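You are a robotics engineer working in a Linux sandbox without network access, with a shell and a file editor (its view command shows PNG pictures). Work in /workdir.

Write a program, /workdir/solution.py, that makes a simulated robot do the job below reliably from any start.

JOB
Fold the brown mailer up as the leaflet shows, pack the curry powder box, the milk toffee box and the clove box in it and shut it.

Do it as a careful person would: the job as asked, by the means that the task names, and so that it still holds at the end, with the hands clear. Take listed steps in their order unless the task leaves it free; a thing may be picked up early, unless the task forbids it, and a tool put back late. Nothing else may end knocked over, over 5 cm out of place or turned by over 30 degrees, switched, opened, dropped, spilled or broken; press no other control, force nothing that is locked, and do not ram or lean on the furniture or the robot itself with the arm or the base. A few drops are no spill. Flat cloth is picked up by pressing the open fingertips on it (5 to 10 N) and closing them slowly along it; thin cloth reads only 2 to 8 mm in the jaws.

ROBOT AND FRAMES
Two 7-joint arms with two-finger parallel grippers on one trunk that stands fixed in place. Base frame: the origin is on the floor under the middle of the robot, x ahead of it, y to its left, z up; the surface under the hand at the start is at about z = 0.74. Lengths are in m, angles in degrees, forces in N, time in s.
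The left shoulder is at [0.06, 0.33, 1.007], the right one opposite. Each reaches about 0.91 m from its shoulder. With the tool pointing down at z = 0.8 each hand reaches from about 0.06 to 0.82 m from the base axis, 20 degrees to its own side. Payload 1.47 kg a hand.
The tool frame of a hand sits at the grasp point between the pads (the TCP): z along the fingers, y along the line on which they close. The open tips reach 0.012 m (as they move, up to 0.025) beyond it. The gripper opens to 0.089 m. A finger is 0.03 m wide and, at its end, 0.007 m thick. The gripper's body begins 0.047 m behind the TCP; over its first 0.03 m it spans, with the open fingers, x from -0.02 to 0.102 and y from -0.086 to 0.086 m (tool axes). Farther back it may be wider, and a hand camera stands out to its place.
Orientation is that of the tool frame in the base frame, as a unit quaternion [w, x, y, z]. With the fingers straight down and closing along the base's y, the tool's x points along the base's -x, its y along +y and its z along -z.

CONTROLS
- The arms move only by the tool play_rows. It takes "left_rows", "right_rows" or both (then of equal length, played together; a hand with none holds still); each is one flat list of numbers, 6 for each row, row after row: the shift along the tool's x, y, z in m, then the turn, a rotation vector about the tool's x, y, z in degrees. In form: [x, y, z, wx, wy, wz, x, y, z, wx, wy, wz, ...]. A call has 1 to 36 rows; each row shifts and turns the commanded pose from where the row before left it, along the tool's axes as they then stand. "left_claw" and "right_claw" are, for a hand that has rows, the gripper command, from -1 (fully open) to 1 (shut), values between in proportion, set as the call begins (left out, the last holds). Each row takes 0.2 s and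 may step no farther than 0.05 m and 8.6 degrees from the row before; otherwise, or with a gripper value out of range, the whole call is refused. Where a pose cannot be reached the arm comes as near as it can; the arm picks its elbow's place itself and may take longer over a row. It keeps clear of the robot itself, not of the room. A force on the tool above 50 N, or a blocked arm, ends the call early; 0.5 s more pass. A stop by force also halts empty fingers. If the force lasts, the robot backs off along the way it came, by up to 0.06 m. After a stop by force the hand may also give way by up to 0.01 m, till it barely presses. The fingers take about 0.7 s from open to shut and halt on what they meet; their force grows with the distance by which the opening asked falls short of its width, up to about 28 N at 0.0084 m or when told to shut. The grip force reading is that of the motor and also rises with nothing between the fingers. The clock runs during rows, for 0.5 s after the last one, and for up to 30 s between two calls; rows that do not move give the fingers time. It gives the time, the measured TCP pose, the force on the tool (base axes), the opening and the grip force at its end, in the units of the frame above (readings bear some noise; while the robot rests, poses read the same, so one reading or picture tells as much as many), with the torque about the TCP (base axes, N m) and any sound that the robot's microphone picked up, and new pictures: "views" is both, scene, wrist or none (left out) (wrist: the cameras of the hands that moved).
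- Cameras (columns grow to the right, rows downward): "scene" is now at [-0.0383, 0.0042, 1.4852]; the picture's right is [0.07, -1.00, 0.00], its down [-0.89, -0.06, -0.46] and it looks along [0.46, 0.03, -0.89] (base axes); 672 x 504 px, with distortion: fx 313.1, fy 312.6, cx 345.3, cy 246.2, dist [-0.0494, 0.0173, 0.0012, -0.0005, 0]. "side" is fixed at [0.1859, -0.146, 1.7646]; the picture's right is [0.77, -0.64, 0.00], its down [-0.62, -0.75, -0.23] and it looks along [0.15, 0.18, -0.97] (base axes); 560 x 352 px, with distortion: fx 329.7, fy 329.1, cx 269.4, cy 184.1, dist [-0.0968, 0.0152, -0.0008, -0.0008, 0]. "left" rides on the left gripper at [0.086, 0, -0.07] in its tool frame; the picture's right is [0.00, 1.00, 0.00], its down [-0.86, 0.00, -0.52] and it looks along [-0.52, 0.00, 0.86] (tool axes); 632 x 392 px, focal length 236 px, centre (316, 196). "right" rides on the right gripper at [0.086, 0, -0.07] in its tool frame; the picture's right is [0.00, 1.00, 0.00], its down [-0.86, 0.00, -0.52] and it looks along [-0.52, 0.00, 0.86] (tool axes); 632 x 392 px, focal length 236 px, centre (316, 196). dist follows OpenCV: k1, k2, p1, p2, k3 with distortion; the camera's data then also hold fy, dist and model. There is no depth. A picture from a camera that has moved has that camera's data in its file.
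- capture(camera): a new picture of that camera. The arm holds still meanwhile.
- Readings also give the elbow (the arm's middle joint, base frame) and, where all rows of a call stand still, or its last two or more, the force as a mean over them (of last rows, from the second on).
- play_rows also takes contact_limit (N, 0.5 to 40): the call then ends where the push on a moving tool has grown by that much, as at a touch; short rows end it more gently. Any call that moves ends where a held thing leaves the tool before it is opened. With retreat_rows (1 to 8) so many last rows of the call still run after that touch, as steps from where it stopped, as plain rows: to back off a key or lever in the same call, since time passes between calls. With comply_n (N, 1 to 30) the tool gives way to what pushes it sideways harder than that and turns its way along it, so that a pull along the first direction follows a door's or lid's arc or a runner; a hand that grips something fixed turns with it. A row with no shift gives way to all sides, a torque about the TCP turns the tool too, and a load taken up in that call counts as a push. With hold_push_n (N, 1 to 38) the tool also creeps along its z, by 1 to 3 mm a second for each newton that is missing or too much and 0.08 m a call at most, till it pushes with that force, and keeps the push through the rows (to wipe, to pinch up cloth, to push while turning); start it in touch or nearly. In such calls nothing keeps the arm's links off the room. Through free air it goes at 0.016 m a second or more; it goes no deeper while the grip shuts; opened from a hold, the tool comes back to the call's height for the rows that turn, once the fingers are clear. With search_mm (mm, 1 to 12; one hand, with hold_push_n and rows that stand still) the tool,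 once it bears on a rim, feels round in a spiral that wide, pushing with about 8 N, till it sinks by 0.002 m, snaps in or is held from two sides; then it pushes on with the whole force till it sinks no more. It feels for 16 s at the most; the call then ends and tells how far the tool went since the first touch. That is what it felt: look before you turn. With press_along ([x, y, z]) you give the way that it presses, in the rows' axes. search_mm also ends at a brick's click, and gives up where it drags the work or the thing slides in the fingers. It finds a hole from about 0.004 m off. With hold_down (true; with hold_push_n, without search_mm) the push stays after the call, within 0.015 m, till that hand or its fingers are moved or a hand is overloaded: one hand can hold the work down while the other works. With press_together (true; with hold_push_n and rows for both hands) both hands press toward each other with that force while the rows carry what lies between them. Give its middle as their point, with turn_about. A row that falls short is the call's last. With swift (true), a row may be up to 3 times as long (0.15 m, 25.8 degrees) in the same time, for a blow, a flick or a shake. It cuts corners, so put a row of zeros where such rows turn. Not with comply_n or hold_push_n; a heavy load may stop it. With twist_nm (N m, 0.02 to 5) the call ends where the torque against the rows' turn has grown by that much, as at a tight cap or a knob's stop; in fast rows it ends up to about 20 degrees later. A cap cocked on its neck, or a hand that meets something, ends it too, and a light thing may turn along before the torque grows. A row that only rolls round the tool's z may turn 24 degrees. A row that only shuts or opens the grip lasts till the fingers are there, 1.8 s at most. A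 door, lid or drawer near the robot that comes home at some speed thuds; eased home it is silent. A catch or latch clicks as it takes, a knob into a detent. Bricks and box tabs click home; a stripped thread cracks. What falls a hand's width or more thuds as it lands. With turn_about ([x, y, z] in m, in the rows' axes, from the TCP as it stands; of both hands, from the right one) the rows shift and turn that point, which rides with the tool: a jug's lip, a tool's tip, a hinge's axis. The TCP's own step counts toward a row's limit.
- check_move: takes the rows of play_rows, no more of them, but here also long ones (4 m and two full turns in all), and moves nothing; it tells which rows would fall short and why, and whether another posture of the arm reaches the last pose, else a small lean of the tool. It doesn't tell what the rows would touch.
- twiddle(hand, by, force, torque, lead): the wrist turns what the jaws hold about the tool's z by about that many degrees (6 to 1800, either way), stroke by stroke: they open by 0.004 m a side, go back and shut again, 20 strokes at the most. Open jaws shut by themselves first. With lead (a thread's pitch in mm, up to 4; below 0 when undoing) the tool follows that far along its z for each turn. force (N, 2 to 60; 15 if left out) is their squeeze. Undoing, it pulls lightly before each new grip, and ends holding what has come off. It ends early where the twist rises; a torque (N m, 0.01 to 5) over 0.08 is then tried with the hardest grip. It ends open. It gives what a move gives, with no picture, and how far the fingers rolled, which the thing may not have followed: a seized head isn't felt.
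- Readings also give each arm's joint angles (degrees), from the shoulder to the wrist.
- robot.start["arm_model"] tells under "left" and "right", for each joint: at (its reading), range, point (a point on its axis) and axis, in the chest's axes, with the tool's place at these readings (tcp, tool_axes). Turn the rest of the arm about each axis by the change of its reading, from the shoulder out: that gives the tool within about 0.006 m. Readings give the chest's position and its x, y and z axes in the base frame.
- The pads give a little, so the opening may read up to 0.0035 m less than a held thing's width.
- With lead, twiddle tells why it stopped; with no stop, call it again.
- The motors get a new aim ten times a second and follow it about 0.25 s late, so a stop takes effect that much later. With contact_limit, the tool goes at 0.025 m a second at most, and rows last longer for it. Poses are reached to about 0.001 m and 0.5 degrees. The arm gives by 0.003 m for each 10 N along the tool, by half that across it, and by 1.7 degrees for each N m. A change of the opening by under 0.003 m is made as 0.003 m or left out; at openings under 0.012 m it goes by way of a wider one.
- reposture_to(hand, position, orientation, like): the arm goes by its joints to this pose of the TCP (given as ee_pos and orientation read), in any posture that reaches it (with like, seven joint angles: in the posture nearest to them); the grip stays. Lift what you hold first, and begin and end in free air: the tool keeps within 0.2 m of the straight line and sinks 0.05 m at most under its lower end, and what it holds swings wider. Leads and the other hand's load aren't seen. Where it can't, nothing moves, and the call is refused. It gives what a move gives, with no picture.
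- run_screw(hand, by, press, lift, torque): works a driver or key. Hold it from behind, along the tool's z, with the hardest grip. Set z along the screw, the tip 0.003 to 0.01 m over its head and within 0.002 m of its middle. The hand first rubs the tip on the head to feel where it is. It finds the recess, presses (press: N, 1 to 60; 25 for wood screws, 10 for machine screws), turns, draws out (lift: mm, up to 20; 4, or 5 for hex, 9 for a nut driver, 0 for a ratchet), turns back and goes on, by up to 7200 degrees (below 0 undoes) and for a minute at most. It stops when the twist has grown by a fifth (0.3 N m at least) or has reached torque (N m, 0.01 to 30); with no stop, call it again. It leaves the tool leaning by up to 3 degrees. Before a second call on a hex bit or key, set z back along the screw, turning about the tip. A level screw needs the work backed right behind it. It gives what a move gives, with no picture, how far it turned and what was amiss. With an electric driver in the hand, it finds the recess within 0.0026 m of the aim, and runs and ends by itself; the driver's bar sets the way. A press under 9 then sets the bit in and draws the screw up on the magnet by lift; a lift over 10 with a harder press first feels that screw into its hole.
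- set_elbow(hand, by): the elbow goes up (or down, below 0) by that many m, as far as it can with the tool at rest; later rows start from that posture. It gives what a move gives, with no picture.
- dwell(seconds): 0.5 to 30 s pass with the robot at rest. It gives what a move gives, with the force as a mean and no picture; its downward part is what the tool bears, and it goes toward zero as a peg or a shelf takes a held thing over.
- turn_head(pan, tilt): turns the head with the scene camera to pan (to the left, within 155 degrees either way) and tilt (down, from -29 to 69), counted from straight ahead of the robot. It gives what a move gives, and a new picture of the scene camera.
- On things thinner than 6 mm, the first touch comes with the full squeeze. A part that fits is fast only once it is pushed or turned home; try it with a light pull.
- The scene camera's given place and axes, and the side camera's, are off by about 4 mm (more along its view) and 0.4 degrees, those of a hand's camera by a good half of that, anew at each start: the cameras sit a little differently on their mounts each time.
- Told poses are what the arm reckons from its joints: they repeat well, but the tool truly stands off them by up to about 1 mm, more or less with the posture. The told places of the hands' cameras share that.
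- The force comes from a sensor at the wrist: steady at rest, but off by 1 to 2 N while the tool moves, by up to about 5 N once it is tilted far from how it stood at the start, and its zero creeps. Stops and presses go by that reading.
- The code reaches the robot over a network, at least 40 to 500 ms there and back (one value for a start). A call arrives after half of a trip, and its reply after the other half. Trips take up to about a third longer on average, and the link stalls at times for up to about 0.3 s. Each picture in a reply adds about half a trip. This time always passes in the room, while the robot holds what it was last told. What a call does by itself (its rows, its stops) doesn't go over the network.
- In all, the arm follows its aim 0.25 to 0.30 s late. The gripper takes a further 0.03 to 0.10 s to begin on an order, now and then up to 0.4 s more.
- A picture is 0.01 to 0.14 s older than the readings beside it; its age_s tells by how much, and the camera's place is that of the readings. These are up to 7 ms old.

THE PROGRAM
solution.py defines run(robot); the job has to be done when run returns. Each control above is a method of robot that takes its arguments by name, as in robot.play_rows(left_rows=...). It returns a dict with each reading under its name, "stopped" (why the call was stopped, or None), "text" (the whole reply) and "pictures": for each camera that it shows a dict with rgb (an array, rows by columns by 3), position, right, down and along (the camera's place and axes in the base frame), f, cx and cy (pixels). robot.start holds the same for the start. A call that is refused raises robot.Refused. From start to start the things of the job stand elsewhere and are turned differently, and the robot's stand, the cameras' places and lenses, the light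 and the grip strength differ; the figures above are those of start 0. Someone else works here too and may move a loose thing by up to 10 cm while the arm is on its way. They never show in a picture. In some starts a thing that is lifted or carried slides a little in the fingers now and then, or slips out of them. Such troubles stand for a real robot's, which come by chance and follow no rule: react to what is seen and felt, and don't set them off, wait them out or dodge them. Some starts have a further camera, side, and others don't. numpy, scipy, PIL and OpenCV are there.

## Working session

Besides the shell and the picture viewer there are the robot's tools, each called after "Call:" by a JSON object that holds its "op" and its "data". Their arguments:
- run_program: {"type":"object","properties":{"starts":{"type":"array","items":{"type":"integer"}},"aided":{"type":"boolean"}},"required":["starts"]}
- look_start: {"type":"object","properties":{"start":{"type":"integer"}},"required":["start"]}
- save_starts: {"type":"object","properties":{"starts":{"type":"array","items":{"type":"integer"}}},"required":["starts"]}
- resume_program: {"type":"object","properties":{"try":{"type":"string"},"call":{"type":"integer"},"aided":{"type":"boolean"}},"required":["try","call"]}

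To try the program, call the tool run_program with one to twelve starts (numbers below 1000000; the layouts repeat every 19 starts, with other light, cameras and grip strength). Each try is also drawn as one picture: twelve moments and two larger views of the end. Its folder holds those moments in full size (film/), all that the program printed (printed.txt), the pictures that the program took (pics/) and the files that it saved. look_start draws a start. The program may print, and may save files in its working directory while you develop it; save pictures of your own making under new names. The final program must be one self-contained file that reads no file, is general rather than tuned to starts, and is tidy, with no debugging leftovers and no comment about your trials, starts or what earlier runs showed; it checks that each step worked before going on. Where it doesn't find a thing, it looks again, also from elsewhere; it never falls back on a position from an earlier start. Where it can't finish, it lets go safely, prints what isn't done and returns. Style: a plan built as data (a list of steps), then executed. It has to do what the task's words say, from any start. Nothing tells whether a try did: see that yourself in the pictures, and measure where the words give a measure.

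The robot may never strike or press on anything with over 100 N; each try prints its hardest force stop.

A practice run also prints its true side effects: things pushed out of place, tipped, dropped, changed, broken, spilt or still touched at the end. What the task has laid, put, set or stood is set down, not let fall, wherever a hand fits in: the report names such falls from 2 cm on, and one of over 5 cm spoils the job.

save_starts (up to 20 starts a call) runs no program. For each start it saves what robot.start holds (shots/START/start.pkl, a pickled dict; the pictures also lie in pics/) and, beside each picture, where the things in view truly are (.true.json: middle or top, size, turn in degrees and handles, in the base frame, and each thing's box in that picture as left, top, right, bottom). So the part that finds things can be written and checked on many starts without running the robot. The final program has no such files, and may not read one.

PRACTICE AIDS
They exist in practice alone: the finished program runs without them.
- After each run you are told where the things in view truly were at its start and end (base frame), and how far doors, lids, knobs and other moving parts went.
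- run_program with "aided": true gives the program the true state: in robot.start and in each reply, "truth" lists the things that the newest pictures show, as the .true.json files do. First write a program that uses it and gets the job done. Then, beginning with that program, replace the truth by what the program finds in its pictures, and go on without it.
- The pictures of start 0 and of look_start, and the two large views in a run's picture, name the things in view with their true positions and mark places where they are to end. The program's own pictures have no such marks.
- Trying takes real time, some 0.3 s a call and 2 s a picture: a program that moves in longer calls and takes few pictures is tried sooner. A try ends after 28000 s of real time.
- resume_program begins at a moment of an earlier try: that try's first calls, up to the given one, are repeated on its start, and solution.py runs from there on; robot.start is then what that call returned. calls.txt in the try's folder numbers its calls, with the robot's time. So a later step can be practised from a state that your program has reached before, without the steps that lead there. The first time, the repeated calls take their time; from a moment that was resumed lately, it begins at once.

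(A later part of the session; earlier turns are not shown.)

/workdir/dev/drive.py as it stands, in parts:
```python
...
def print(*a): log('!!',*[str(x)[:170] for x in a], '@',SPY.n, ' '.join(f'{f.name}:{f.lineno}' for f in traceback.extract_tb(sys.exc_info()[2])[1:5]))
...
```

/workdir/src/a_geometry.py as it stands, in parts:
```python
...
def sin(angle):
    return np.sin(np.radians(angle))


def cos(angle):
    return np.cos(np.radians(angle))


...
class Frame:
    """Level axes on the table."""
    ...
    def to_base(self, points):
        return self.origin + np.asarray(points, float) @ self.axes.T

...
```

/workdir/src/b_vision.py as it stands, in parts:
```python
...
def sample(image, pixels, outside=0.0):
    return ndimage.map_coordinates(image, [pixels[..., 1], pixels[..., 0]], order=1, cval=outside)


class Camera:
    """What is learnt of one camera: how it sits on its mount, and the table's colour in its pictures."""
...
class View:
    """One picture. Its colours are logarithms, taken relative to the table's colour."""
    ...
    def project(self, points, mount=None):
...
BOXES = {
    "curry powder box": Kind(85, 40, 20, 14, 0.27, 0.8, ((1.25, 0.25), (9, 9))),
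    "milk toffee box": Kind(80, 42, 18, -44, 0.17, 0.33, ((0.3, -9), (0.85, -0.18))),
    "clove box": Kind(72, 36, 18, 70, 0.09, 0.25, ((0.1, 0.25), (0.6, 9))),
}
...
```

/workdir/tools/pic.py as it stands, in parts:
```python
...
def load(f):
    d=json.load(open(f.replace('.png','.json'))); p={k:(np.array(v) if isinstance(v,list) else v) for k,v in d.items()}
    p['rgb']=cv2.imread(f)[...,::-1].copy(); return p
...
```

```bash
cd /workdir && cat dev/e19.py && cat tools/grasps.py && ls runs/078_start*/held.pkl && cat tools/b.sh tools/r.sh tools/r2.sh tools/o.sh
```

```text
import pickle
def run(robot):
    job=Job(robot); carry_out(job,PLAN[0]); h=job.right; h.posture=POSTURES[RIGHT]["out"]; out=[]
    for name in BOXES:
        try:
            box,hold=pick_up(job,name)
            for d in (0,-22,22):
                if d:
                    h.go(gap=hold.gap,rest=2); h.go(over_box(job,box,hold._replace(offset=d),9),step=5); h.go(gap=0,rest=4)
                r=robot.capture(camera="right")
                out.append(dict(name=name,pic=r["pictures"]["right"],truth={t["name"]:t for t in r["truth"]}.get(name),cam=h.camera.__dict__,origin=job.frame.origin,box=box.frame.origin,hold=tuple(hold._replace(offset=d or hold.offset))))
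            h.go(gap=hold.gap,rest=2); h.rise(150); job.perch(h)
        except Snag as e: print(e); job.let_go()
    pickle.dump(out,open("held.pkl","wb"))
import glob,pickle,zlib,sys,os
os.chdir('/tmp')
src=''.join(open(f).read() for f in sorted(glob.glob('/workdir/src/*.py'))+['/workdir/dev/hook.py','/workdir/dev/drive.py']); exec(src)
st=pickle.load(open(sorted(glob.glob('/workdir/shots/*/start.pkl'))[0],'rb'))
class R: start=st; Refused=Exception
seen=set(); maps=[]
for f in sorted(glob.glob('/workdir/runs/06[79]*/state_07.z')):
    n=int(f.split('start')[1].split('/')[0])
    if n%19 in seen: continue
    seen.add(n%19)
    job=Job(R); restore(job,pickle.loads(zlib.decompress(open(f,'rb').read()))); out=[]
    im=cv2.cvtColor(np.clip(job.table.room[65]*3+100,0,255).astype(np.uint8),cv2.COLOR_GRAY2BGR)
    for name in BOXES:
        if name not in job.boxes: continue
        h=_choose(job,name); ra=job.table.room_at; job.table.room_at=lambda *a:99; o=_choose(job,name,-90,200); job.table.room_at=ra
        def room(h):
            p=over_box(job,job.boxes[name],h,9); A=attitude(*p[3:]); return ra((p[:3]+finger_reach(h.gap)*A[:,2]+HAND_BALLS[:,:3]@A.T)[0],65)
        b=job.boxes[name].place; out.append(f"({b[0]:.0f},{b[1]:.0f}) {o.azimuth:.0f}/{o.offset} r{room(o):.0f}"+(f" -> {h.azimuth:.0f}/{h.offset} r{room(h):.0f}" if h!=o else ''))
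        c=((b[:2]-job.table.grid[0,0,:2])/5).astype(int); cv2.circle(im,(int(c[1]),int(c[0])),3,(0,0,255),-1)
        del job.boxes[name]
    print_=__builtins__.print if hasattr(__builtins__,'print') else __builtins__['print']; print_(n,' | '.join(out)); maps.append(im[::-1,::-1][20:190])
maps+=[maps[0]*0]*(-len(maps)%5)
cv2.imwrite('/tmp/m.png',np.vstack([np.hstack(maps[i:i+5]) for i in range(0,len(maps),5)]))
runs/078_start118/held.pkl
runs/078_start16/held.pkl
runs/078_start2/held.pkl
runs/078_start23/held.pkl
runs/078_start30/held.pkl
runs/078_start37/held.pkl
runs/078_start44/held.pkl
runs/078_start9/held.pkl
cd /workdir; cat src/*.py "$@" > solution.py; python3 -m py_compile solution.py
# usage: r.sh run start step [until] : build solution.py that resumes at this step of that run
cd /workdir; python3 - "$@" <<'PY'
import sys,glob,base64,zlib,pickle,os,re
run=[r for r in glob.glob(f'runs/{int(sys.argv[1]):03d}_*') if re.search(r'start%s(\D|$)'%sys.argv[2],r)][0]; z=open(f'{run}/state_{int(sys.argv[3]):02d}.z','rb').read()
src=''.join(open(f).read() for f in sorted(glob.glob('src/*.py'))+['dev/hook.py','dev/drive.py'])
until=sys.argv[4] if len(sys.argv)>4 else '99'
src=src.replace('#RESUME_HERE',f"RESUME='{base64.b64encode(z).decode()}'; UNTIL={until}")
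open('solution.py','w').write(src); compile(src,'s','exec')
print('try',os.path.basename(run),'call',pickle.loads(zlib.decompress(z))['n'],len(z))
PY
# usage: r.sh run start step [until] : build solution.py that resumes at this step of that run
cd /workdir; python3 - "$@" <<'PY'
import sys,glob,base64,zlib,pickle,os,re
run=[r for r in glob.glob(f'runs/{int(sys.argv[1]):03d}_*') if re.search(r'start%s(\D|$)'%sys.argv[2],r)][0]; z=open(f'{run}/state_{int(sys.argv[3]):02d}.z','rb').read()
src=''.join(open(f).read() for f in sorted(glob.glob('src/*.py'))+['dev/hook.py','dev/drive.py','dev/boxlog.py'])
until=sys.argv[4] if len(sys.argv)>4 else '99'
src=src.replace('#RESUME_HERE',f"RESUME='{base64.b64encode(z).decode()}'; UNTIL={until}")
open('solution.py','w').write(src); compile(src,'s','exec')
print('try',os.path.basename(run),'call',pickle.loads(zlib.decompress(z))['n'],len(z))
PY
# usage: o.sh RUNNO : outcome and snags of each start
cd /workdir; for r in runs/$1_*; do echo "--- ${r#runs/}"; grep -h "^== [A-Z]\|^!!" $r/log.txt | sed 's/the force on the tool changed by as much as was asked.*@/TOUCH @/; s/; the commanded pose.*@/ @/; s/stopped in row//; s/ [lr]\(I\|O\|Top\|FE\|BE\)=[0-9]*//g' | cut -c1-140; done
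```

```bash
cd /workdir && cat src/b_vision.py src/e_job.py
```

```text
# ---------------------------------------------------------------- vision

def ramp(values, low, high):
    return np.clip((values - low) / (high - low), 0, 1)


def level_grid(middle, span, cell):
    """Points a cell apart that reach span from the middle along x and y."""
    size = int(span / cell)
    return middle + cell * np.moveaxis(np.mgrid[-size:size + 1, -size:size + 1, 0:1][..., 0], 0, -1)


def sample(image, pixels, outside=0.0):
    return ndimage.map_coordinates(image, [pixels[..., 1], pixels[..., 0]], order=1, cval=outside)


class Camera:
    """What is learnt of one camera: how it sits on its mount, and the table's colour in its pictures."""

    def __init__(self):
        self.mount, self.table = np.zeros(6), None


class View:
    """One picture. Its colours are logarithms, taken relative to the table's colour."""

    def __init__(self, picture, camera, around):
        self.camera, self.lens = camera, picture
        self.place = 1000 * np.array(picture["position"], float)
        self.axes = np.array([picture[key] for key in ("right", "down", "along")], float)
        rgb = picture["rgb"].astype(np.float32)
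        self.shape = rgb.shape[:2]
        red, green, blue = np.moveaxis(np.log(cv2.GaussianBlur(rgb, (0, 0), 0.9) + 4), 2, 0)
        colours = np.array([red - blue, green - (red + blue) / 2, (red + green + blue) / 3])
        camera.table = self.table_colour(colours, around)
        self.warmth, self.green, self.light = colours - camera.table[:, None, None]
        self.balanced = cv2.GaussianBlur(rgb, (0, 0), 0.6) + 4
        self.balanced /= np.exp([camera.table[0] / 2, camera.table[1], -camera.table[0] / 2])
        self.lit = ramp(self.light, -1.35, -1.1)
        self.card = (ramp(self.warmth, 0.18, 0.36) * ramp(self.warmth, 0.95, 0.75)
                     * ramp(abs(self.green), 0.14, 0.08) * self.lit)

    def table_colour(self, colours, around):
        spots = level_grid(around + [100, 0, 0], 280, 6).reshape(-1, 3)
        found = np.array([sample(plane, self.project(spots), np.nan) for plane in colours]).T
        found = found[np.isfinite(found[:, 0])]
        colour = self.camera.table
        if len(found) > 100:
            found = found[found[:, 2] > np.median(found[:, 2]) - 0.4]
            colour = np.percentile(found[:, :2], 20, 0) if colour is None else colour
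            for width in (0.12, 0.08, 0.05):
                alike = found[abs(found[:, 0] - colour[0]) < width]
                colour = np.median(alike, 0) if len(alike) > 100 else colour
        if colour is None or len(colour) < 3:
            raise Snag("no table is in view")
        return colour

    def project(self, points, mount=None):
        mount = self.camera.mount if mount is None else mount
        turn = Rotation.from_rotvec(mount[3:], degrees=True).as_matrix()
        local = ((points - self.place) @ self.axes.T - mount[:3]) @ turn
        depth = np.maximum(local[..., 2], 5)
        x, y = local[..., 0] / depth, local[..., 1] / depth
        if self.lens.get("dist") is not None:
            k1, k2, p1, p2, k3 = self.lens["dist"]
            r2 = np.minimum(x * x + y * y, 3)
            gain = 1 + r2 * (k1 + r2 * (k2 + r2 * k3))
            x, y = (x * gain + 2 * p1 * x * y + p2 * (r2 + 2 * x * x),
                    y * gain + 2 * p2 * x * y + p1 * (r2 + 2 * y * y))
        return np.stack([self.lens["f"] * x + self.lens["cx"],
                         self.lens.get("fy", self.lens["f"]) * y + self.lens["cy"]], -1)

    def shows(self, body):
        pixels = self.project(np.concatenate(list(body.corners().values())))
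        return np.all((pixels > 0) & (pixels < self.shape[::-1]))

    def silhouette(self, body, leave_out=()):
        mask = np.zeros(self.shape, np.float32)
        for name, corners in body.corners().items():
            if name not in leave_out:
                pixels = np.clip(self.project(corners), -4000, 4000)
                cv2.fillConvexPoly(mask, cv2.convexHull(np.round(16 * pixels).astype(np.int32)), 1, shift=4)
        return mask

    def contour(self, body, leave_out=()):
        """The rim points that bound the body in this picture: which, on which face, where, and their normals."""
        wanted = [index for index, name in enumerate(body.panels) if name not in leave_out]
        mask, every = self.silhouette(body), np.flatnonzero(np.isin(body.rim[:, 0], wanted))
        under, top = (self.project(body.rim_points(every, face)) for face in (-0.5, 0.5))
        along = self.project(body.rim_points(every, 0.5, ahead=1)) - top
        size = np.linalg.norm(along, axis=1)
        normal = np.column_stack([along[:, 1], -along[:, 0]]) / np.maximum(size, 1e-9)[:, None]
        every, under, top, size = (np.concatenate([part, part]) for part in (every, under, top, size))
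        normal = np.concatenate([normal, -normal])
        on_top = np.sum((top - under) * normal, 1) > 0
        pixels = np.where(on_top[:, None], top, under)
        keep = (size > 0.15) & np.all((pixels > 6) & (pixels < np.array(self.shape[::-1]) - 7), 1)
        for out in (2, 4):
            keep &= sample(mask, pixels + out * normal) < 0.3
        return every[keep], on_top[keep] - 0.5, pixels[keep], normal[keep]

    def edges(self, colour, contrast, pixels, normal, reach):
        """How far along each normal the colour ends, and whether it does so within reach."""
        steps = np.arange(-reach - 2.5, reach + 2.6, 0.5)
        line = pixels[:, None] + steps[:, None] * normal[:, None]
        inside, lit, level = (sample(image, line) for image in (colour, self.lit, contrast))
        fall = (level[:, :-2] - level[:, 2:])[:, 3:-3]
        ends = (inside[:, :-10] - inside[:, 10:] > 0.45) & (lit[:, 10:] > 0.5)
        ends &= (fall[:, 1:-1] >= fall[:, :-2]) & (fall[:, 1:-1] >= fall[:, 2:])
        score = ends * fall[:, 1:-1] / (1 + (steps[5:-5] / reach) ** 2)
        row, best = np.arange(len(pixels)), score.argmax(1)
        before, peak, after = (fall[row, best + k] for k in range(3))
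        fine = 0.25 * (after - before) / np.maximum(2 * peak - before - after, 1e-6)
        return steps[5:-5][best] + np.clip(fine, -0.25, 0.25), score[row, best] > 0

    def card_colour(self):
        return self.card, self.balanced[..., 0] - self.balanced[..., 2]


Fit = namedtuple("Fit", "body support doubt")


def fit(body, views, spread, colour=View.card_colour, camera=None, slack=1.2, leave_out=()):
    """Pull the body's outline on to the edges in the views.

    spread names the parts of the state that may change, and by about how much. Where a camera is
    given, its mount is fitted too. Gives the body, the share of its outline that the pictures bear
    out, and the doubt left in each part.
    """
    keys, count = list(spread), len(spread)
    scale = np.array(list(spread.values()) + ([3, 3, 3, 0.3, 0.3, 0.3] if camera else []), float)
    start = np.array([body.state[key] for key in keys] + ([0] * 6 if camera else []), float)
    values = start.copy()
    colours = [colour(view) for view in views]

    def posed(trial):
        return body.changed(dict(zip(keys, trial))), trial[count:] if camera else None

    for reach in slack * np.array([8, 5, 3.5, 2.5, 1.7, 1.7]) // 0.5 * 0.5:
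        slopes, misses, expected = [], [], 0
        current = posed(values)[0]
        for view, (inside, contrast) in zip(views, colours):
            picks, face, pixels, normal = view.contour(current, leave_out)
            if not len(picks):
                continue
            miss, found = view.edges(inside, contrast, pixels, normal, reach)
            expected += np.sum(sample(view.lit, pixels + 3 * normal) > 0.5)
            columns = []
            for nudge in 0.05 * np.eye(len(values)):
                trial, mount = posed(values + nudge)
                shift = view.project(trial.rim_points(picks, face), mount) - pixels
                columns.append(np.sum(shift * normal, 1) / 0.05)
            slopes.append(np.array(columns).T[found])
            misses.append(miss[found])
        if sum(map(len, misses)) < 12:
            return Fit(body, 0.0, dict(spread))
        slopes, misses, step = np.concatenate(slopes), np.concatenate(misses), np.zeros(len(values))
        for width in np.array([1, 0.6, 0.3, 0.3]) * reach:
            weight = 0.5 / (1 + ((misses - slopes @ step) / width) ** 2) ** 2
            sureness = slopes.T @ (weight[:, None] * slopes) + np.diag(scale ** -2)
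            step = np.linalg.solve(sureness, slopes.T @ (weight * misses) + (start - values) / scale ** 2)
        values = values + step
        if camera:
            camera.mount = values[count:]
    support = np.sum(abs(misses - slopes @ step) < slack) / max(expected, 1)
    return Fit(posed(values)[0], support, dict(zip(keys, np.sqrt(np.diag(np.linalg.inv(sureness))))))


def search(body, view, middle, span, yaws):
    """The place within span of middle where the mailer's silhouette covers card, with none around it."""
    cell, half = 4, 320
    near, wide = level_grid(middle, half, cell), level_grid(middle, half + span, cell)
    ground = sample(view.card, view.project(wide))
    tall, best = body.above(80), (-1, body)
    for yaw in yaws:
        trial = body.changed({"x": middle[0], "y": middle[1], "yaw": yaw})
        low, whole = (sample(view.silhouette(trial, names), view.project(near)) for names in (tall, ()))
        ring = cv2.dilate(low, np.ones((11, 11))) * (1 - cv2.dilate(whole, np.ones((3, 3))))
        score = cv2.matchTemplate(ground, low / max(low.sum(), 1) - ring / max(ring.sum(), 1), cv2.TM_CCORR)
        spot = np.unravel_index(score.argmax(), score.shape)
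        x, y = wide[spot][:2] + half
        if score[spot] > best[0]:
            best = (score[spot], trial.changed({"x": x, "y": y}))
    return best


# A box's size; the way its colour points (from warm to green) and how far it does where pale and where full;
# and the least and the most warmth and green that it shows in the shade of the tray.
Kind = namedtuple("Kind", "length width height hue pale full shaded")
BOXES = {
    "curry powder box": Kind(85, 40, 20, 14, 0.27, 0.8, ((1.25, 0.25), (9, 9))),
    "milk toffee box": Kind(80, 42, 18, -44, 0.17, 0.33, ((0.3, -9), (0.85, -0.18))),
    "clove box": Kind(72, 36, 18, 70, 0.09, 0.25, ((0.1, 0.25), (0.6, 9))),
}


def box_colours(name, view, mailer):
    """Two maps of a box's colour: its full pixels with all the pale ones that join them, and with the nearest only."""
    kind = BOXES[name]
    along = view.warmth * cos(kind.hue) + view.green * sin(kind.hue)
    across = view.green * cos(kind.hue) - view.warmth * sin(kind.hue)
    alike = (abs(across) < 0.07 + 0.14 * along) & (view.light > -1.6)
    full = ndimage.binary_opening(alike & (along > kind.full), np.ones((2, 2)))
    pale = alike & (along > kind.pale) & (cv2.dilate(view.silhouette(mailer), np.ones((5, 5))) == 0)
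    return [ndimage.binary_dilation(full, iterations=reach, mask=pale) for reach in (0, 2)]


def filled(tinted):
    """Each patch of the map filled out to its hull, with soft edges."""
    labels, _ = ndimage.label(cv2.dilate(tinted.astype(np.uint8), np.ones((3, 3))))
    blobs = np.zeros(tinted.shape, np.float32)
    for index in np.flatnonzero(np.bincount(labels[tinted], minlength=1) > 25):
        pixels = np.argwhere(tinted & (labels == index))[:, ::-1].astype(np.int32)
        cv2.fillConvexPoly(blobs, cv2.convexHull(pixels), 1)
    return cv2.GaussianBlur(blobs, (0, 0), 0.8)


def find_box(name, view, mailer, middle, span):
    """The box of this name within span of middle (a point on what it lies on), or None."""
    kind = BOXES[name]
    grid = level_grid(middle + [0, 0, kind.height / 2], span, 2)
    outline = mirrored([(-kind.length / 2, kind.width / 2), (kind.length / 2, kind.width / 2)])
    box, best = Body({"box": Panel(None, (0, 0), 0, outline)}, kind.height, middle[2]), Fit(None, 0.5, {})
    for blobs in map(filled, box_colours(name, view, mailer)):
        labels, count = ndimage.label(sample(blobs, view.project(grid)) > 0.5)
        for index in range(1, count + 1):
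            (x, y), sides, yaw = cv2.minAreaRect(grid[labels == index][:, :2].astype(np.float32))
            if abs(max(sides) - kind.length - 10) < 30 and abs(min(sides) - kind.width - 10) < 30:
                guess = box.changed({"x": x, "y": y, "yaw": yaw + 90 * (sides[0] < sides[1])})
                found = fit(guess, [view], {"x": 15, "y": 15, "yaw": 20}, lambda _: (blobs, blobs), slack=2.5)
                if view.shows(found.body):
                    best = max(best, found, key=lambda trial: trial.support)
        if best.support > 0.85:
            break
    return best.body


# ---------------------------------------------------------------- what is known of the job, and looking

WORK_AREA = np.array([400.0, 100, 740])
CARD = 2.9
HIGH = 270


class Job:
    def __init__(self, robot):
        self.robot, self.arms = robot, Arms(robot)
        self.hands = self.arms.hands
        self.left, self.right = self.hands[LEFT], self.hands[RIGHT]
        self.head, self.mailer = Camera(), Body(mailer_panels(), CARD, WORK_AREA[2])
        self.table, self.boxes, self.packed, self.lost = None, {}, [], False

    @property
    def frame(self):
        return self.mailer.frame

    def note(self, folds):
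        self.mailer = self.mailer.changed(folds)

    def view(self, hand):
        return View(self.robot.capture(camera=hand.name)["pictures"][hand.name], hand.camera, self.frame.origin)

    def head_views(self):
        """Pictures from the head: as it stands, then turned to and fro."""
        yield View(self.robot.capture(camera="scene")["pictures"]["scene"], self.head, WORK_AREA)
        for pan, tilt in ((10, 60), (35, 58), (-20, 58), (10, 45)):
            yield View(self.robot.turn_head(pan=pan, tilt=tilt)["pictures"]["scene"], self.head, WORK_AREA)

    def perch_pose(self, hand, height=200):
        """Where a hand waits and looks from: beside the tray, clear of the lid and of the other hand."""
        return Stance(hand, self.frame, -180 * hand.side - self.frame.yaw)(-20, 150 * hand.side, height)

    def aside_pose(self, hand, beyond=0):
        return Stance(hand, Frame(*self.frame.origin, 0), -180 * hand.side)(0, (270 + beyond) * hand.side, 320)

    def perch(self, hand, *by_way_of, height=200):
        """Take a hand that is clear of the work to its perch, turning it only once it is up there."""
        goal, last = self.perch_pose(hand, height), by_way_of[-1] if by_way_of else hand.aim
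        if not (by_way_of or hand.gap or hand.strayed()) and np.linalg.norm(goal - last) < 8:
            return
        hand.go(*by_way_of, np.array([*goal[:2], max(goal[2], last[2]), last[3], 0, 0]), gap=0, exact=False)
        if hand.strayed():
            hand.go(np.array([*self.aside_pose(hand)[:3], *hand.aim[3:]]), exact=False)
            hand.reposture(self.aside_pose(hand))
        if np.linalg.norm(goal - hand.aim) > 3:
            hand.go(goal, exact=False)

    def let_go(self):
        """Free both hands from whatever they are at: back along the fingers, then up above everything."""
        self.lost = True
        for hand in sorted(self.hands.values(), key=lambda each: np.linalg.norm(each.reading("contact_force"))):
            hand.resync()
            if hand.tip(self.frame)[2] < 235:
                gripping = hand.opening() > hand.gap + 0.8
                hand.release(min(hand.opening() + 16 * gripping, 88))
                back = hand.aim - [*(70 * attitude(*hand.aim[3:])[:, 2]), 0, 0, 0]
                hand.go(back, step=10, exact=False)
                hand.rise(max(HIGH - hand.tip(self.frame)[2], 8))
            self.perch(hand, height=HIGH)

    def stand_aside(self, *hands, beyond=0):
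        goals = {hand: self.aside_pose(hand, beyond) for hand in hands or self.hands.values()}
        self.arms.play({hand: [np.array([*hand.aim[:2], goal[2], *hand.aim[3:]]), goal]
                        for hand, goal in goals.items()}, exact=False)

    def search(self, middle, span, yaws):
        """Find the mailer roughly, from the head."""
        best = (0.35, None)
        for view in self.head_views():
            best = max(best, search(self.mailer, view, middle, span, yaws), key=lambda trial: trial[0])
            if best[0] > 0.6:
                break
        if best[1] is None:
            raise Snag("the mailer is not to be seen")
        self.mailer = best[1]

    def fitted(self, view, mailer, doubtful):
        unsure = mailer.above(75) + mailer.family(doubtful)
        spread = {"x": 10, "y": 10, "yaw": 4} | {name: 4 for name in mailer.above(10) if name not in unsure}
        return fit(mailer, [view], spread, leave_out=unsure)

    def locate(self, hand, doubtful=()):
        """Find the mailer exactly from where a hand is now. Gives the view, and how far off the mailer was."""
        view, before = self.view(hand), self.mailer.place
        found = self.fitted(view, self.mailer, doubtful)
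        if found.support < 0.7:
            rough = search(self.mailer, view, self.frame.origin, 130, self.frame.yaw + np.arange(-40, 41, 4))[1]
            found = max(found, self.fitted(view, rough, doubtful), key=lambda trial: trial.support)
        if found.support < 0.5 or max(found.doubt["x"], found.doubt["y"]) > 3.5:
            raise Snag("the mailer does not look as it should")
        self.mailer = self.mailer.moved(found.body.place)
        return view, np.linalg.norm((self.mailer.place - before) * [1, 1, 2])

    def look(self, hand, height=200, doubtful=()):
        """Find the mailer from the hand's perch; failing that from higher up, and then from the head."""
        failures = 0
        for _ in range(6):
            high = self.lost
            self.perch(hand, height=HIGH if high else height)
            try:
                view, off = self.locate(hand, doubtful)
                self.lost = False
                if off < 25 and (failures or not high):
                    return view
            except Snag:
                failures, self.lost = failures + 1, True
                if failures == 2:
                    self.stand_aside()
                    self.search(self.frame.origin, 220, self.frame.yaw + np.arange(-60, 61, 5))
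        raise Snag("the mailer does not look as it should")

    def confirm(self, hand):
        """Find the mailer once a hand is committed to it; a jump means that the hand stands wrong."""
        view, off = self.locate(hand)
        if off > 15:
            raise Snag("the mailer has moved")
        return view

    def gauge(self, views, choices):
        """Note the choice of folds that explains the card in the views best; it takes clear signs to beat the first."""
        scores = np.zeros(len(choices))
        for view in views:
            masks = np.array([view.silhouette(self.mailer.changed(folds)) for folds in choices])
            change = masks - masks[0]
            scores += np.sum(change * (view.card - 0.5 * view.lit) - 0.1 * abs(change), (1, 2))
        scores[0] += 25
        self.note(choices[scores.argmax()])

    def update_boxes(self, view):
        """Note where this view shows the boxes that are still to be packed, and give their names."""
        found = {}
        for name in BOXES.keys() - self.packed:
            middle = self.boxes[name].frame.origin if name in self.boxes else self.frame.origin
            found[name] = find_box(name, view, self.mailer, middle, 150 if name in self.boxes else 550)
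        self.boxes |= {name: box for name, box in found.items() if box}
        return [name for name, box in found.items() if box]

    def seek_box(self, name):
        """Find a box afresh: from the right hand's perch, then from elsewhere."""
        if name in self.update_boxes(self.look(self.right)):
            return
        self.boxes.pop(name, None)
        for hand, azimuth, u, v in ((self.right, 90, 40, -230), (self.right, 0, 60, -280), (self.right, 150, -40, -330),
                                    (self.right, 0, 100, -120), (self.left, -90, 0, 170)):
            hand.go(self.perch_pose(hand, HIGH), Stance(hand, self.frame, azimuth)(u, v, HIGH), gap=88.9, exact=False)
            seen = self.update_boxes(self.view(hand))
            self.perch(hand)
            if name in seen:
                return
        raise Snag(f"the {name} is not to be seen")


def survey(job):
    """Find the blank, feel the table's height, true up the hands' cameras on the blank and map the table."""
    job.search(WORK_AREA, 320, range(-180, 180, 5))
    job.stand_aside()
    job.look(job.left)
    probe = Stance(job.left, job.frame, -180 - job.frame.yaw)
    job.left.go(probe(20, 40, 200), probe(20, 40, 45))
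    if not job.left.go(probe(20, 40, -30), step=3, touch=2):
        raise Snag("no table was felt under the blank")
    job.note({"z": job.frame.origin[2] + job.left.tip(job.frame)[2] - CARD + 0.2})
    job.left.rise(200)
    level, views = Frame(*job.frame.to_base([60, 0, 0]), 0), []
    for side, hand in job.hands.items():
        shots, across = [], 40 if side == LEFT else -110
        for azimuth, ahead, height in ((180, -60, 300), (90, 0, 250), (0, 30, 220)):
            hand.go(Stance(hand, level, -azimuth * side)(ahead, across, height), gap=88.9, rest=1, exact=False)
            shots.append(job.view(hand))
        hand.go(Stance(hand, level, -180 * side)(-60, 270 * side, 320), gap=0, exact=False)
        found = fit(job.mailer, shots, {"x": 20, "y": 20, "yaw": 5}, camera=hand.camera)
        if found.support < 0.8:
            hand.camera.mount = np.zeros(6)
            raise Snag("the views of the blank do not agree")
        job.mailer, views = found.body, views + shots
    for view in views:
        job.update_boxes(view)
    job.table = Table(views, job.mailer, job.boxes.values())
```

```bash
cd /workdir && cat src/h_check.py src/i_plan.py && cat > /tmp/h1.py <<'E'
import pickle,glob,numpy as np,cv2
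rows=[]
for f in sorted(glob.glob('/workdir/runs/078_start*/held.pkl'))[:3]:
    d=pickle.load(open(f,'rb'))
    print(f,len(d))
    for k in range(0,len(d),3):
        if len(rows)<5 and k//3==len(rows)%3 or len(rows)<5 and k==0 and False:
            rows.append(np.hstack([e['pic']['rgb'][:,120:512,::-1] for e in d[k:k+3]]))
print(d[0]['truth'],d[0]['box'],d[0]['hold'])
cv2.imwrite('/tmp/m.png',np.vstack(rows[:3]))
E
python3 /tmp/h1.py
```

```text
# ---------------------------------------------------------------- checks

def survey_made(job):
    return job.table is not None


def angles_from(name, usual):
    return [{name: angle} for angle in (usual, *range(0, 96, 5))]


def front_wall_stands(job):
    job.note({"front wall": 84})
    job.gauge([job.look(job.right, doubtful=["front wall"])], angles_from("front wall", 84))
    return job.mailer.state["front wall"] >= 65


def back_wall_stands(job):
    job.note({"back wall": 78})
    job.gauge([job.look(job.right, doubtful=["back wall"])], angles_from("back wall", 78))
    return job.mailer.state["back wall"] >= 70


def ears_in(job, side):
    hand = job.hands[side]
    ears = [f"{hand.name} {end} ear" for end in ("back", "front")]
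    job.note(dict.fromkeys(ears, 80))
    job.gauge([job.look(hand, doubtful=ears)], angles_from("back wall", job.mailer.state["back wall"]))
    hand.go(Stance(hand, job.frame, -90 * side)(0, 156 * side, 150), gap=88.9, rest=1)
    view = job.view(hand)
    job.perch(hand)
    for ear in ears:
        job.gauge([view], angles_from(ear, 80))
    return all(job.mailer.state[ear] >= EAR_IN for ear in ears)


def side_wall_locked(job, side):
    """A side wall stays upright only when its tabs are in the floor."""
    hand = job.hands[side]
    parts = [f"{hand.name} {part}" for part in ("wall", "ridge", "lining")]
    choices = [(90, 90, 90)] + [(wall, *curl) for wall in range(0, 76, 5) for curl in ((0, 0), (40, 15), (50, 55))]
    job.note(dict.fromkeys(parts, 90))
    job.gauge([job.look(hand, doubtful=parts)], [dict(zip(parts, angles)) for angles in choices])
    if job.mailer.state[parts[0]] < 90:
        return False
    job.note({f"{hand.name} back ear": 90, f"{hand.name} front ear": 90, "front wall": 89, "back wall": 89})
    return True


def box_inside(job, name):
    hand = job.right
    job.look(hand)
    hand.go(Stance(hand, job.frame, 180)(0, -150, 200), Stance(hand, job.frame, 180, (-16, 0))(5, 0, 170), gap=88.9)
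    view = job.view(hand)
    job.perch(hand)
    pixels = view.project(job.frame.to_base([(u, v, 20) for u in range(-54, 55, 2) for v in range(-86, 87, 2)]))
    colours = np.column_stack([sample(view.warmth, pixels), sample(view.green, pixels)])
    alike = np.all(colours == np.clip(colours, *BOXES[name].shaded), 1) & (sample(view.light, pixels) > -2.2)
    if 4 * alike.sum() > 400:
        job.packed.append(name)
    return name in job.packed


def lid_part_folded(job, name, usual, least):
    job.note({name: usual})
    views = [job.look(hand, HIGH, doubtful=[name]) for hand in job.hands.values()]
    job.gauge(views, angles_from(name, usual))
    return job.mailer.state[name] >= least


def lid_shut(job):
    choices = [dict.fromkeys(job.mailer.family(["lid"]), 90)]
    choices += [{"lid": lid, "flap": flap} for lid in range(0, 84, 3) for flap in (50, 62, 74)]
    job.perch(job.right, height=HIGH)
    job.gauge([job.view(job.right)], choices)
    job.gauge([job.look(hand, HIGH, doubtful=["lid"]) for hand in job.hands.values()], choices)
    return job.mailer.state["lid"] == 90


# ---------------------------------------------------------------- the plan

def on_right(zones):
    return [Zone(zone.u, (-zone.v[1], -zone.v[0]), zone.height) for zone in zones]


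EAR_ZONES = [Zone((-110, 110), (92, 205), 3), Zone((-130, 125), (92, 245), 35), Zone((-170, 155), (92, 272), 65),
             Zone((-110, 150), (250, 298), 100)]
WALL_ZONES = [Zone((-42, 42), (220, 265), 3), Zone((-82, 82), (200, 280), 35), Zone((-60, 60), (220, 345), 65),
              Zone((-50, 50), (345, 382), 100)]
WING_ZONES = [Zone((-90, 125), (96, 260), 100), Zone((0, 145), (260, 355), 150)]
GRIP_REACH = [Reach(LEFT, -10, 92, 250, 600)]
BACK_WALL_ROOM = Needs(75, [Zone((281, 320), (-75, 5), 3), Zone((250, 335), (-115, 45), 35),
                            Zone((281, 365), (-100, 30), 100), Zone((-75, 55), (-250, -224), 35),
                            Zone((-32, 12), (-300, -250), 35)],
                       [Reach(LEFT, -20, 150, 170, 600), Reach(LEFT, 314, -35, 0, 678)])
RIGHT_EAR_ROOM = Needs(90, on_right(EAR_ZONES), [Reach(LEFT, -20, 150, 230, 600), Reach(RIGHT, -57, -200, 355, 600)])
LEFT_EAR_ROOM = Needs(90, EAR_ZONES, [Reach(LEFT, -87, 220, 232, 600), Reach(LEFT, -87, 150, 228, 600)])
LEFT_WALL_ROOM = Needs(90, WALL_ZONES + [Zone((120, 225), (-200, -20), 150)],
                       GRIP_REACH + [Reach(LEFT, 0, 160, 250, 600), Reach(RIGHT, 165, -55, 0, 725)])
RIGHT_WALL_ROOM = Needs(90, on_right(WALL_ZONES), GRIP_REACH + [Reach(RIGHT, 0, -224, 382, 600)])
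PACKING_ROOM = Needs(90, [Zone((-100, 150), (-170, 92), 3)], GRIP_REACH)
LID_ROOM = Needs(90, WING_ZONES + on_right(WING_ZONES) + [Zone((57, 230), (-100, 20), 150)],
                 GRIP_REACH + [Reach(LEFT, -65, 100, 275, 600), Reach(RIGHT, 52, -35, 0, 635)])

# The room that a step needs is made first. `elbows` names the postures of the left and the right arm.
# `act` and `check` are a function with its arguments after the job.
Step = namedtuple("Step", "name room elbows act check")
PLAN = [
    Step("find the blank and the boxes", None, (), (survey,), (survey_made,)),
    Step("raise the front wall", None, ("up", "in"), (raise_front_wall,), (front_wall_stands,)),
    Step("raise the back wall", BACK_WALL_ROOM, ("up", "in"), (raise_back_wall,), (back_wall_stands,)),
    Step("fold the right ears in", RIGHT_EAR_ROOM, ("out", "in"), (fold_ears, RIGHT), (ears_in, RIGHT)),
    Step("fold the left ears in", LEFT_EAR_ROOM, ("out", "in"), (fold_ears, LEFT), (ears_in, LEFT)),
    Step("fold and lock the left wall", LEFT_WALL_ROOM, ("out", "in"), (fold_left_wall,), (side_wall_locked, LEFT)),
    Step("fold and lock the right wall", RIGHT_WALL_ROOM, ("out", "in"), (fold_right_wall,), (side_wall_locked, RIGHT)),
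    *(Step(f"pack the {name}", PACKING_ROOM, ("out", "out"), (pack, name, v), (box_inside, name))
      for name, v in zip(BOXES, (54, -54, 0))),
    *(Step(f"fold the {name} wing in", LID_ROOM, ("out", "out"), (fold_wing, side),
           (lid_part_folded, f"{name} wing", 90, 85)) for side, name in SIDE_NAME.items()),
    Step("fold the flap", LID_ROOM, ("out", "out"), (fold_flap,), (lid_part_folded, "flap", 64, 50)),
    Step("shut the lid", None, ("out", "out"), (shut_lid,), (lid_shut,)),
]
TRIES = 5


def attempt(job, what, function, *arguments):
    """Gives what the function gives; after a snag it frees the hands and gives None."""
    troubles = (Snag, job.robot.Refused)
    try:
        return function(job, *arguments)
    except troubles as trouble:
        print(f"{what}: {trouble}")
    for _ in range(TRIES):
        try:
            return job.let_go()
        except troubles as trouble:
            print(f"letting go: {trouble}")


def carry_out(job, step):
    """Try a step until its check holds. Once it has failed twice, it is tried with the mailer in another place."""
    for hand, elbow in zip((job.left, job.right), step.elbows):
        hand.posture = POSTURES[hand.side][elbow]
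    failed_at = []
    for _ in range(TRIES):
        if step.room:
            attempt(job, f"making room to {step.name}", make_room, step.room, failed_at[1:])
        attempt(job, step.name, *step.act)
        verdicts = (attempt(job, f"checking after: {step.name}", *step.check) for _ in range(2))
        if next((verdict for verdict in verdicts if verdict is not None), False):
            return True
        failed_at.append(job.mailer.place)
    return False


def run(robot):
    job = Job(robot)
    for index, step in enumerate(PLAN):
        if not carry_out(job, step):
            print("Not done:", "; ".join(later.name for later in PLAN[index:]))
            return
    print("The mailer is folded, packed and shut.")
/workdir/runs/078_start118/held.pkl 9
/workdir/runs/078_start16/held.pkl 9
/workdir/runs/078_start2/held.pkl 9
{'name': 'curry powder box', 'centre': [0.281, -0.126, 0.75], 'size': [0.085, 0.04, 0.02], 'yaw': -22.0, 'tilt': 0, 'foot_top_z': [0.74, 0.76]} [ 280.77062489 -125.04925658  739.74140985] (np.float64(157.6032376767697), 0, np.float64(60.0))
```

View /tmp/m.png

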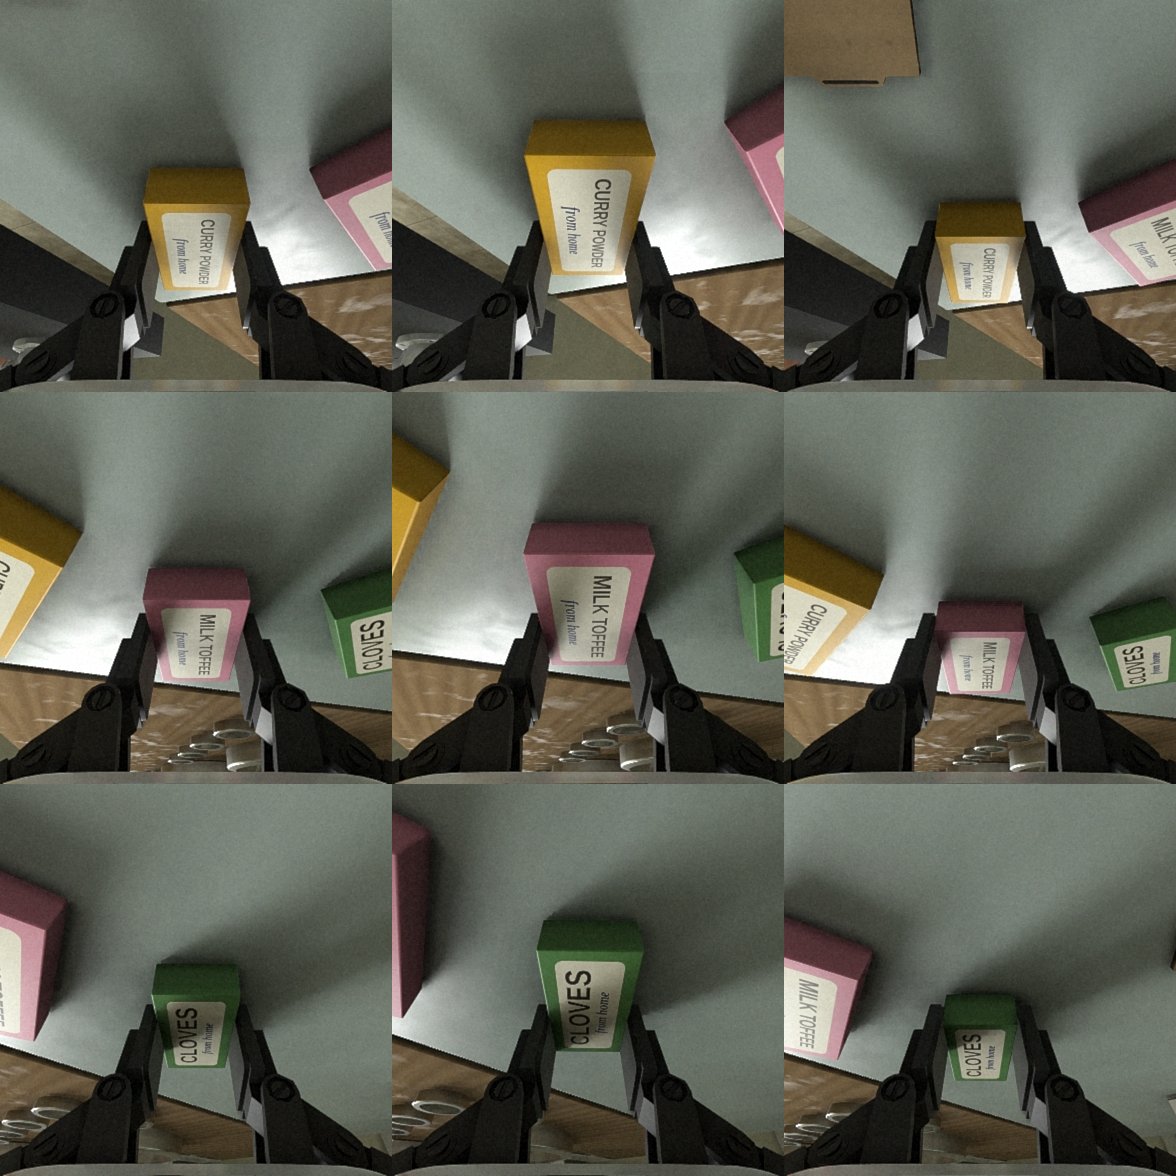

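```bash
cd /workdir && cat > tools/held.py <<'E'
import glob,pickle,os
src=''.join(open(f).read() for f in sorted(glob.glob('/workdir/src/*.py'))); exec(src)
for f in sorted(glob.glob('/workdir/runs/078_start*/held.pkl')):
    out=[]
    for e in pickle.load(open(f,'rb')):
        cam=Camera(); cam.__dict__.update(e['cam']); v=View(e['pic'],cam,e['origin']); kind=BOXES[e['name']]
        t=e['truth']; c=np.array(t['centre'])*1000 if t else e['box']; c[2]=e['box'][2]
        fr=Frame(*c,e['hold'][0])
        xs=np.arange(0,100,1.)
        px=v.project(fr.to_base([(x,y,0) for x in xs for y in (-8,0,8)]))
        col=np.column_stack([sample(v.warmth,px),sample(v.green,px)]); li=sample(v.light,px)
        alike=(np.all(col==np.clip(col,*kind.shaded),1)).reshape(-1,3).mean(1)>0.5
        along=(col[:,0]*cos(kind.hue)+col[:,1]*sin(kind.hue)).reshape(-1,3).mean(1)
        L=int(kind.length/2)
        end=xs[alike].max()-kind.length/2 if alike.any() else np.nan
        out.append(f"{end:3.0f}[{along[L-12]:.2f} {along[L+8]:.2f} {li[3*(L-12)]:.1f}]")
    print(f[-20:-9],' '.join(out))
E
python3 tools/held.py
```

```text
78_start118  -2[1.50 0.10 -0.9]  -2[1.57 0.10 -1.0]  -2[1.55 0.12 -1.0]  -2[0.51 0.06 -0.6]  -2[0.50 0.07 -0.6]  -2[0.52 0.05 -0.7]  -2[0.44 0.02 -1.1]  -1[0.45 0.01 -1.1]   0[0.46 0.05 -1.0]
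078_start16  -4[1.50 0.10 -1.2]  -4[1.55 0.09 -1.2]  -4[1.50 0.13 -1.2]  -3[0.49 0.04 -0.9]  -2[0.50 0.04 -0.7]  -2[0.51 0.04 -1.0]  -2[0.50 0.08 -1.3]  -2[0.46 0.09 -1.2]  -2[0.53 0.10 -1.6]
/078_start2  -2[1.53 0.01 -1.0]  -2[1.50 0.01 -1.0]  -2[1.52 0.01 -1.2]  -3[0.51 0.06 -0.7]  -3[0.52 0.05 -0.6]  -3[0.49 0.05 -0.8]  -2[0.49 0.06 -1.3]  -3[0.51 0.04 -1.3]  -2[0.47 0.05 -1.4]
078_start23  -2[1.62 0.12 -1.1]  -2[1.61 0.11 -1.0]  -2[1.54 0.11 -1.2]  -2[0.50 0.04 -0.7]  -1[0.50 0.03 -0.6]  -2[0.50 0.06 -1.0]  -2[0.47 0.01 -1.3]  -2[0.46 0.01 -1.3]  -1[0.46 0.04 -1.4]
078_start30  -2[1.51 0.02 -0.6]  -2[1.52 0.03 -0.6]  -4[1.44 0.02 -0.7]  -2[0.60 0.10 -1.0]  -2[0.56 0.09 -0.9]  -2[0.57 0.12 -1.0]  -2[0.47 0.08 -1.4]  -2[0.49 0.07 -1.4]  -2[0.49 0.08 -1.6]
078_start37  -2[1.66 0.16 -1.3]  -2[1.68 0.16 -1.2]  -2[1.62 0.16 -1.3]  -2[0.52 0.07 -1.0]  -1[0.55 0.07 -0.9]  -2[0.51 0.07 -1.0]  -8[0.38 0.00 -0.6]  -4[0.39 0.01 -0.5] -23[0.37 0.01 -0.7]
078_start44  -4[1.65 0.10 -1.2]  -4[1.67 0.07 -1.2]  -4[1.66 0.13 -1.3]  -3[0.50 -0.00 -0.7]  -3[0.55 0.00 -0.7]  -3[0.53 0.00 -0.9]  -4[0.50 0.07 -1.5]  -3[0.48 0.07 -1.5]  -3[0.50 0.07 -1.6]
/078_start9  -4[1.50 0.07 -0.3]  -4[1.48 0.08 -0.2]  -6[1.46 0.06 -0.3]  -3[0.49 0.03 -0.1]  -3[0.48 0.04 -0.1]  -6[0.48 0.03 -0.2]  -3[0.48 0.04 -1.5]  -2[0.47 0.05 -1.5]  -4[0.48 0.04 -1.6]
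```

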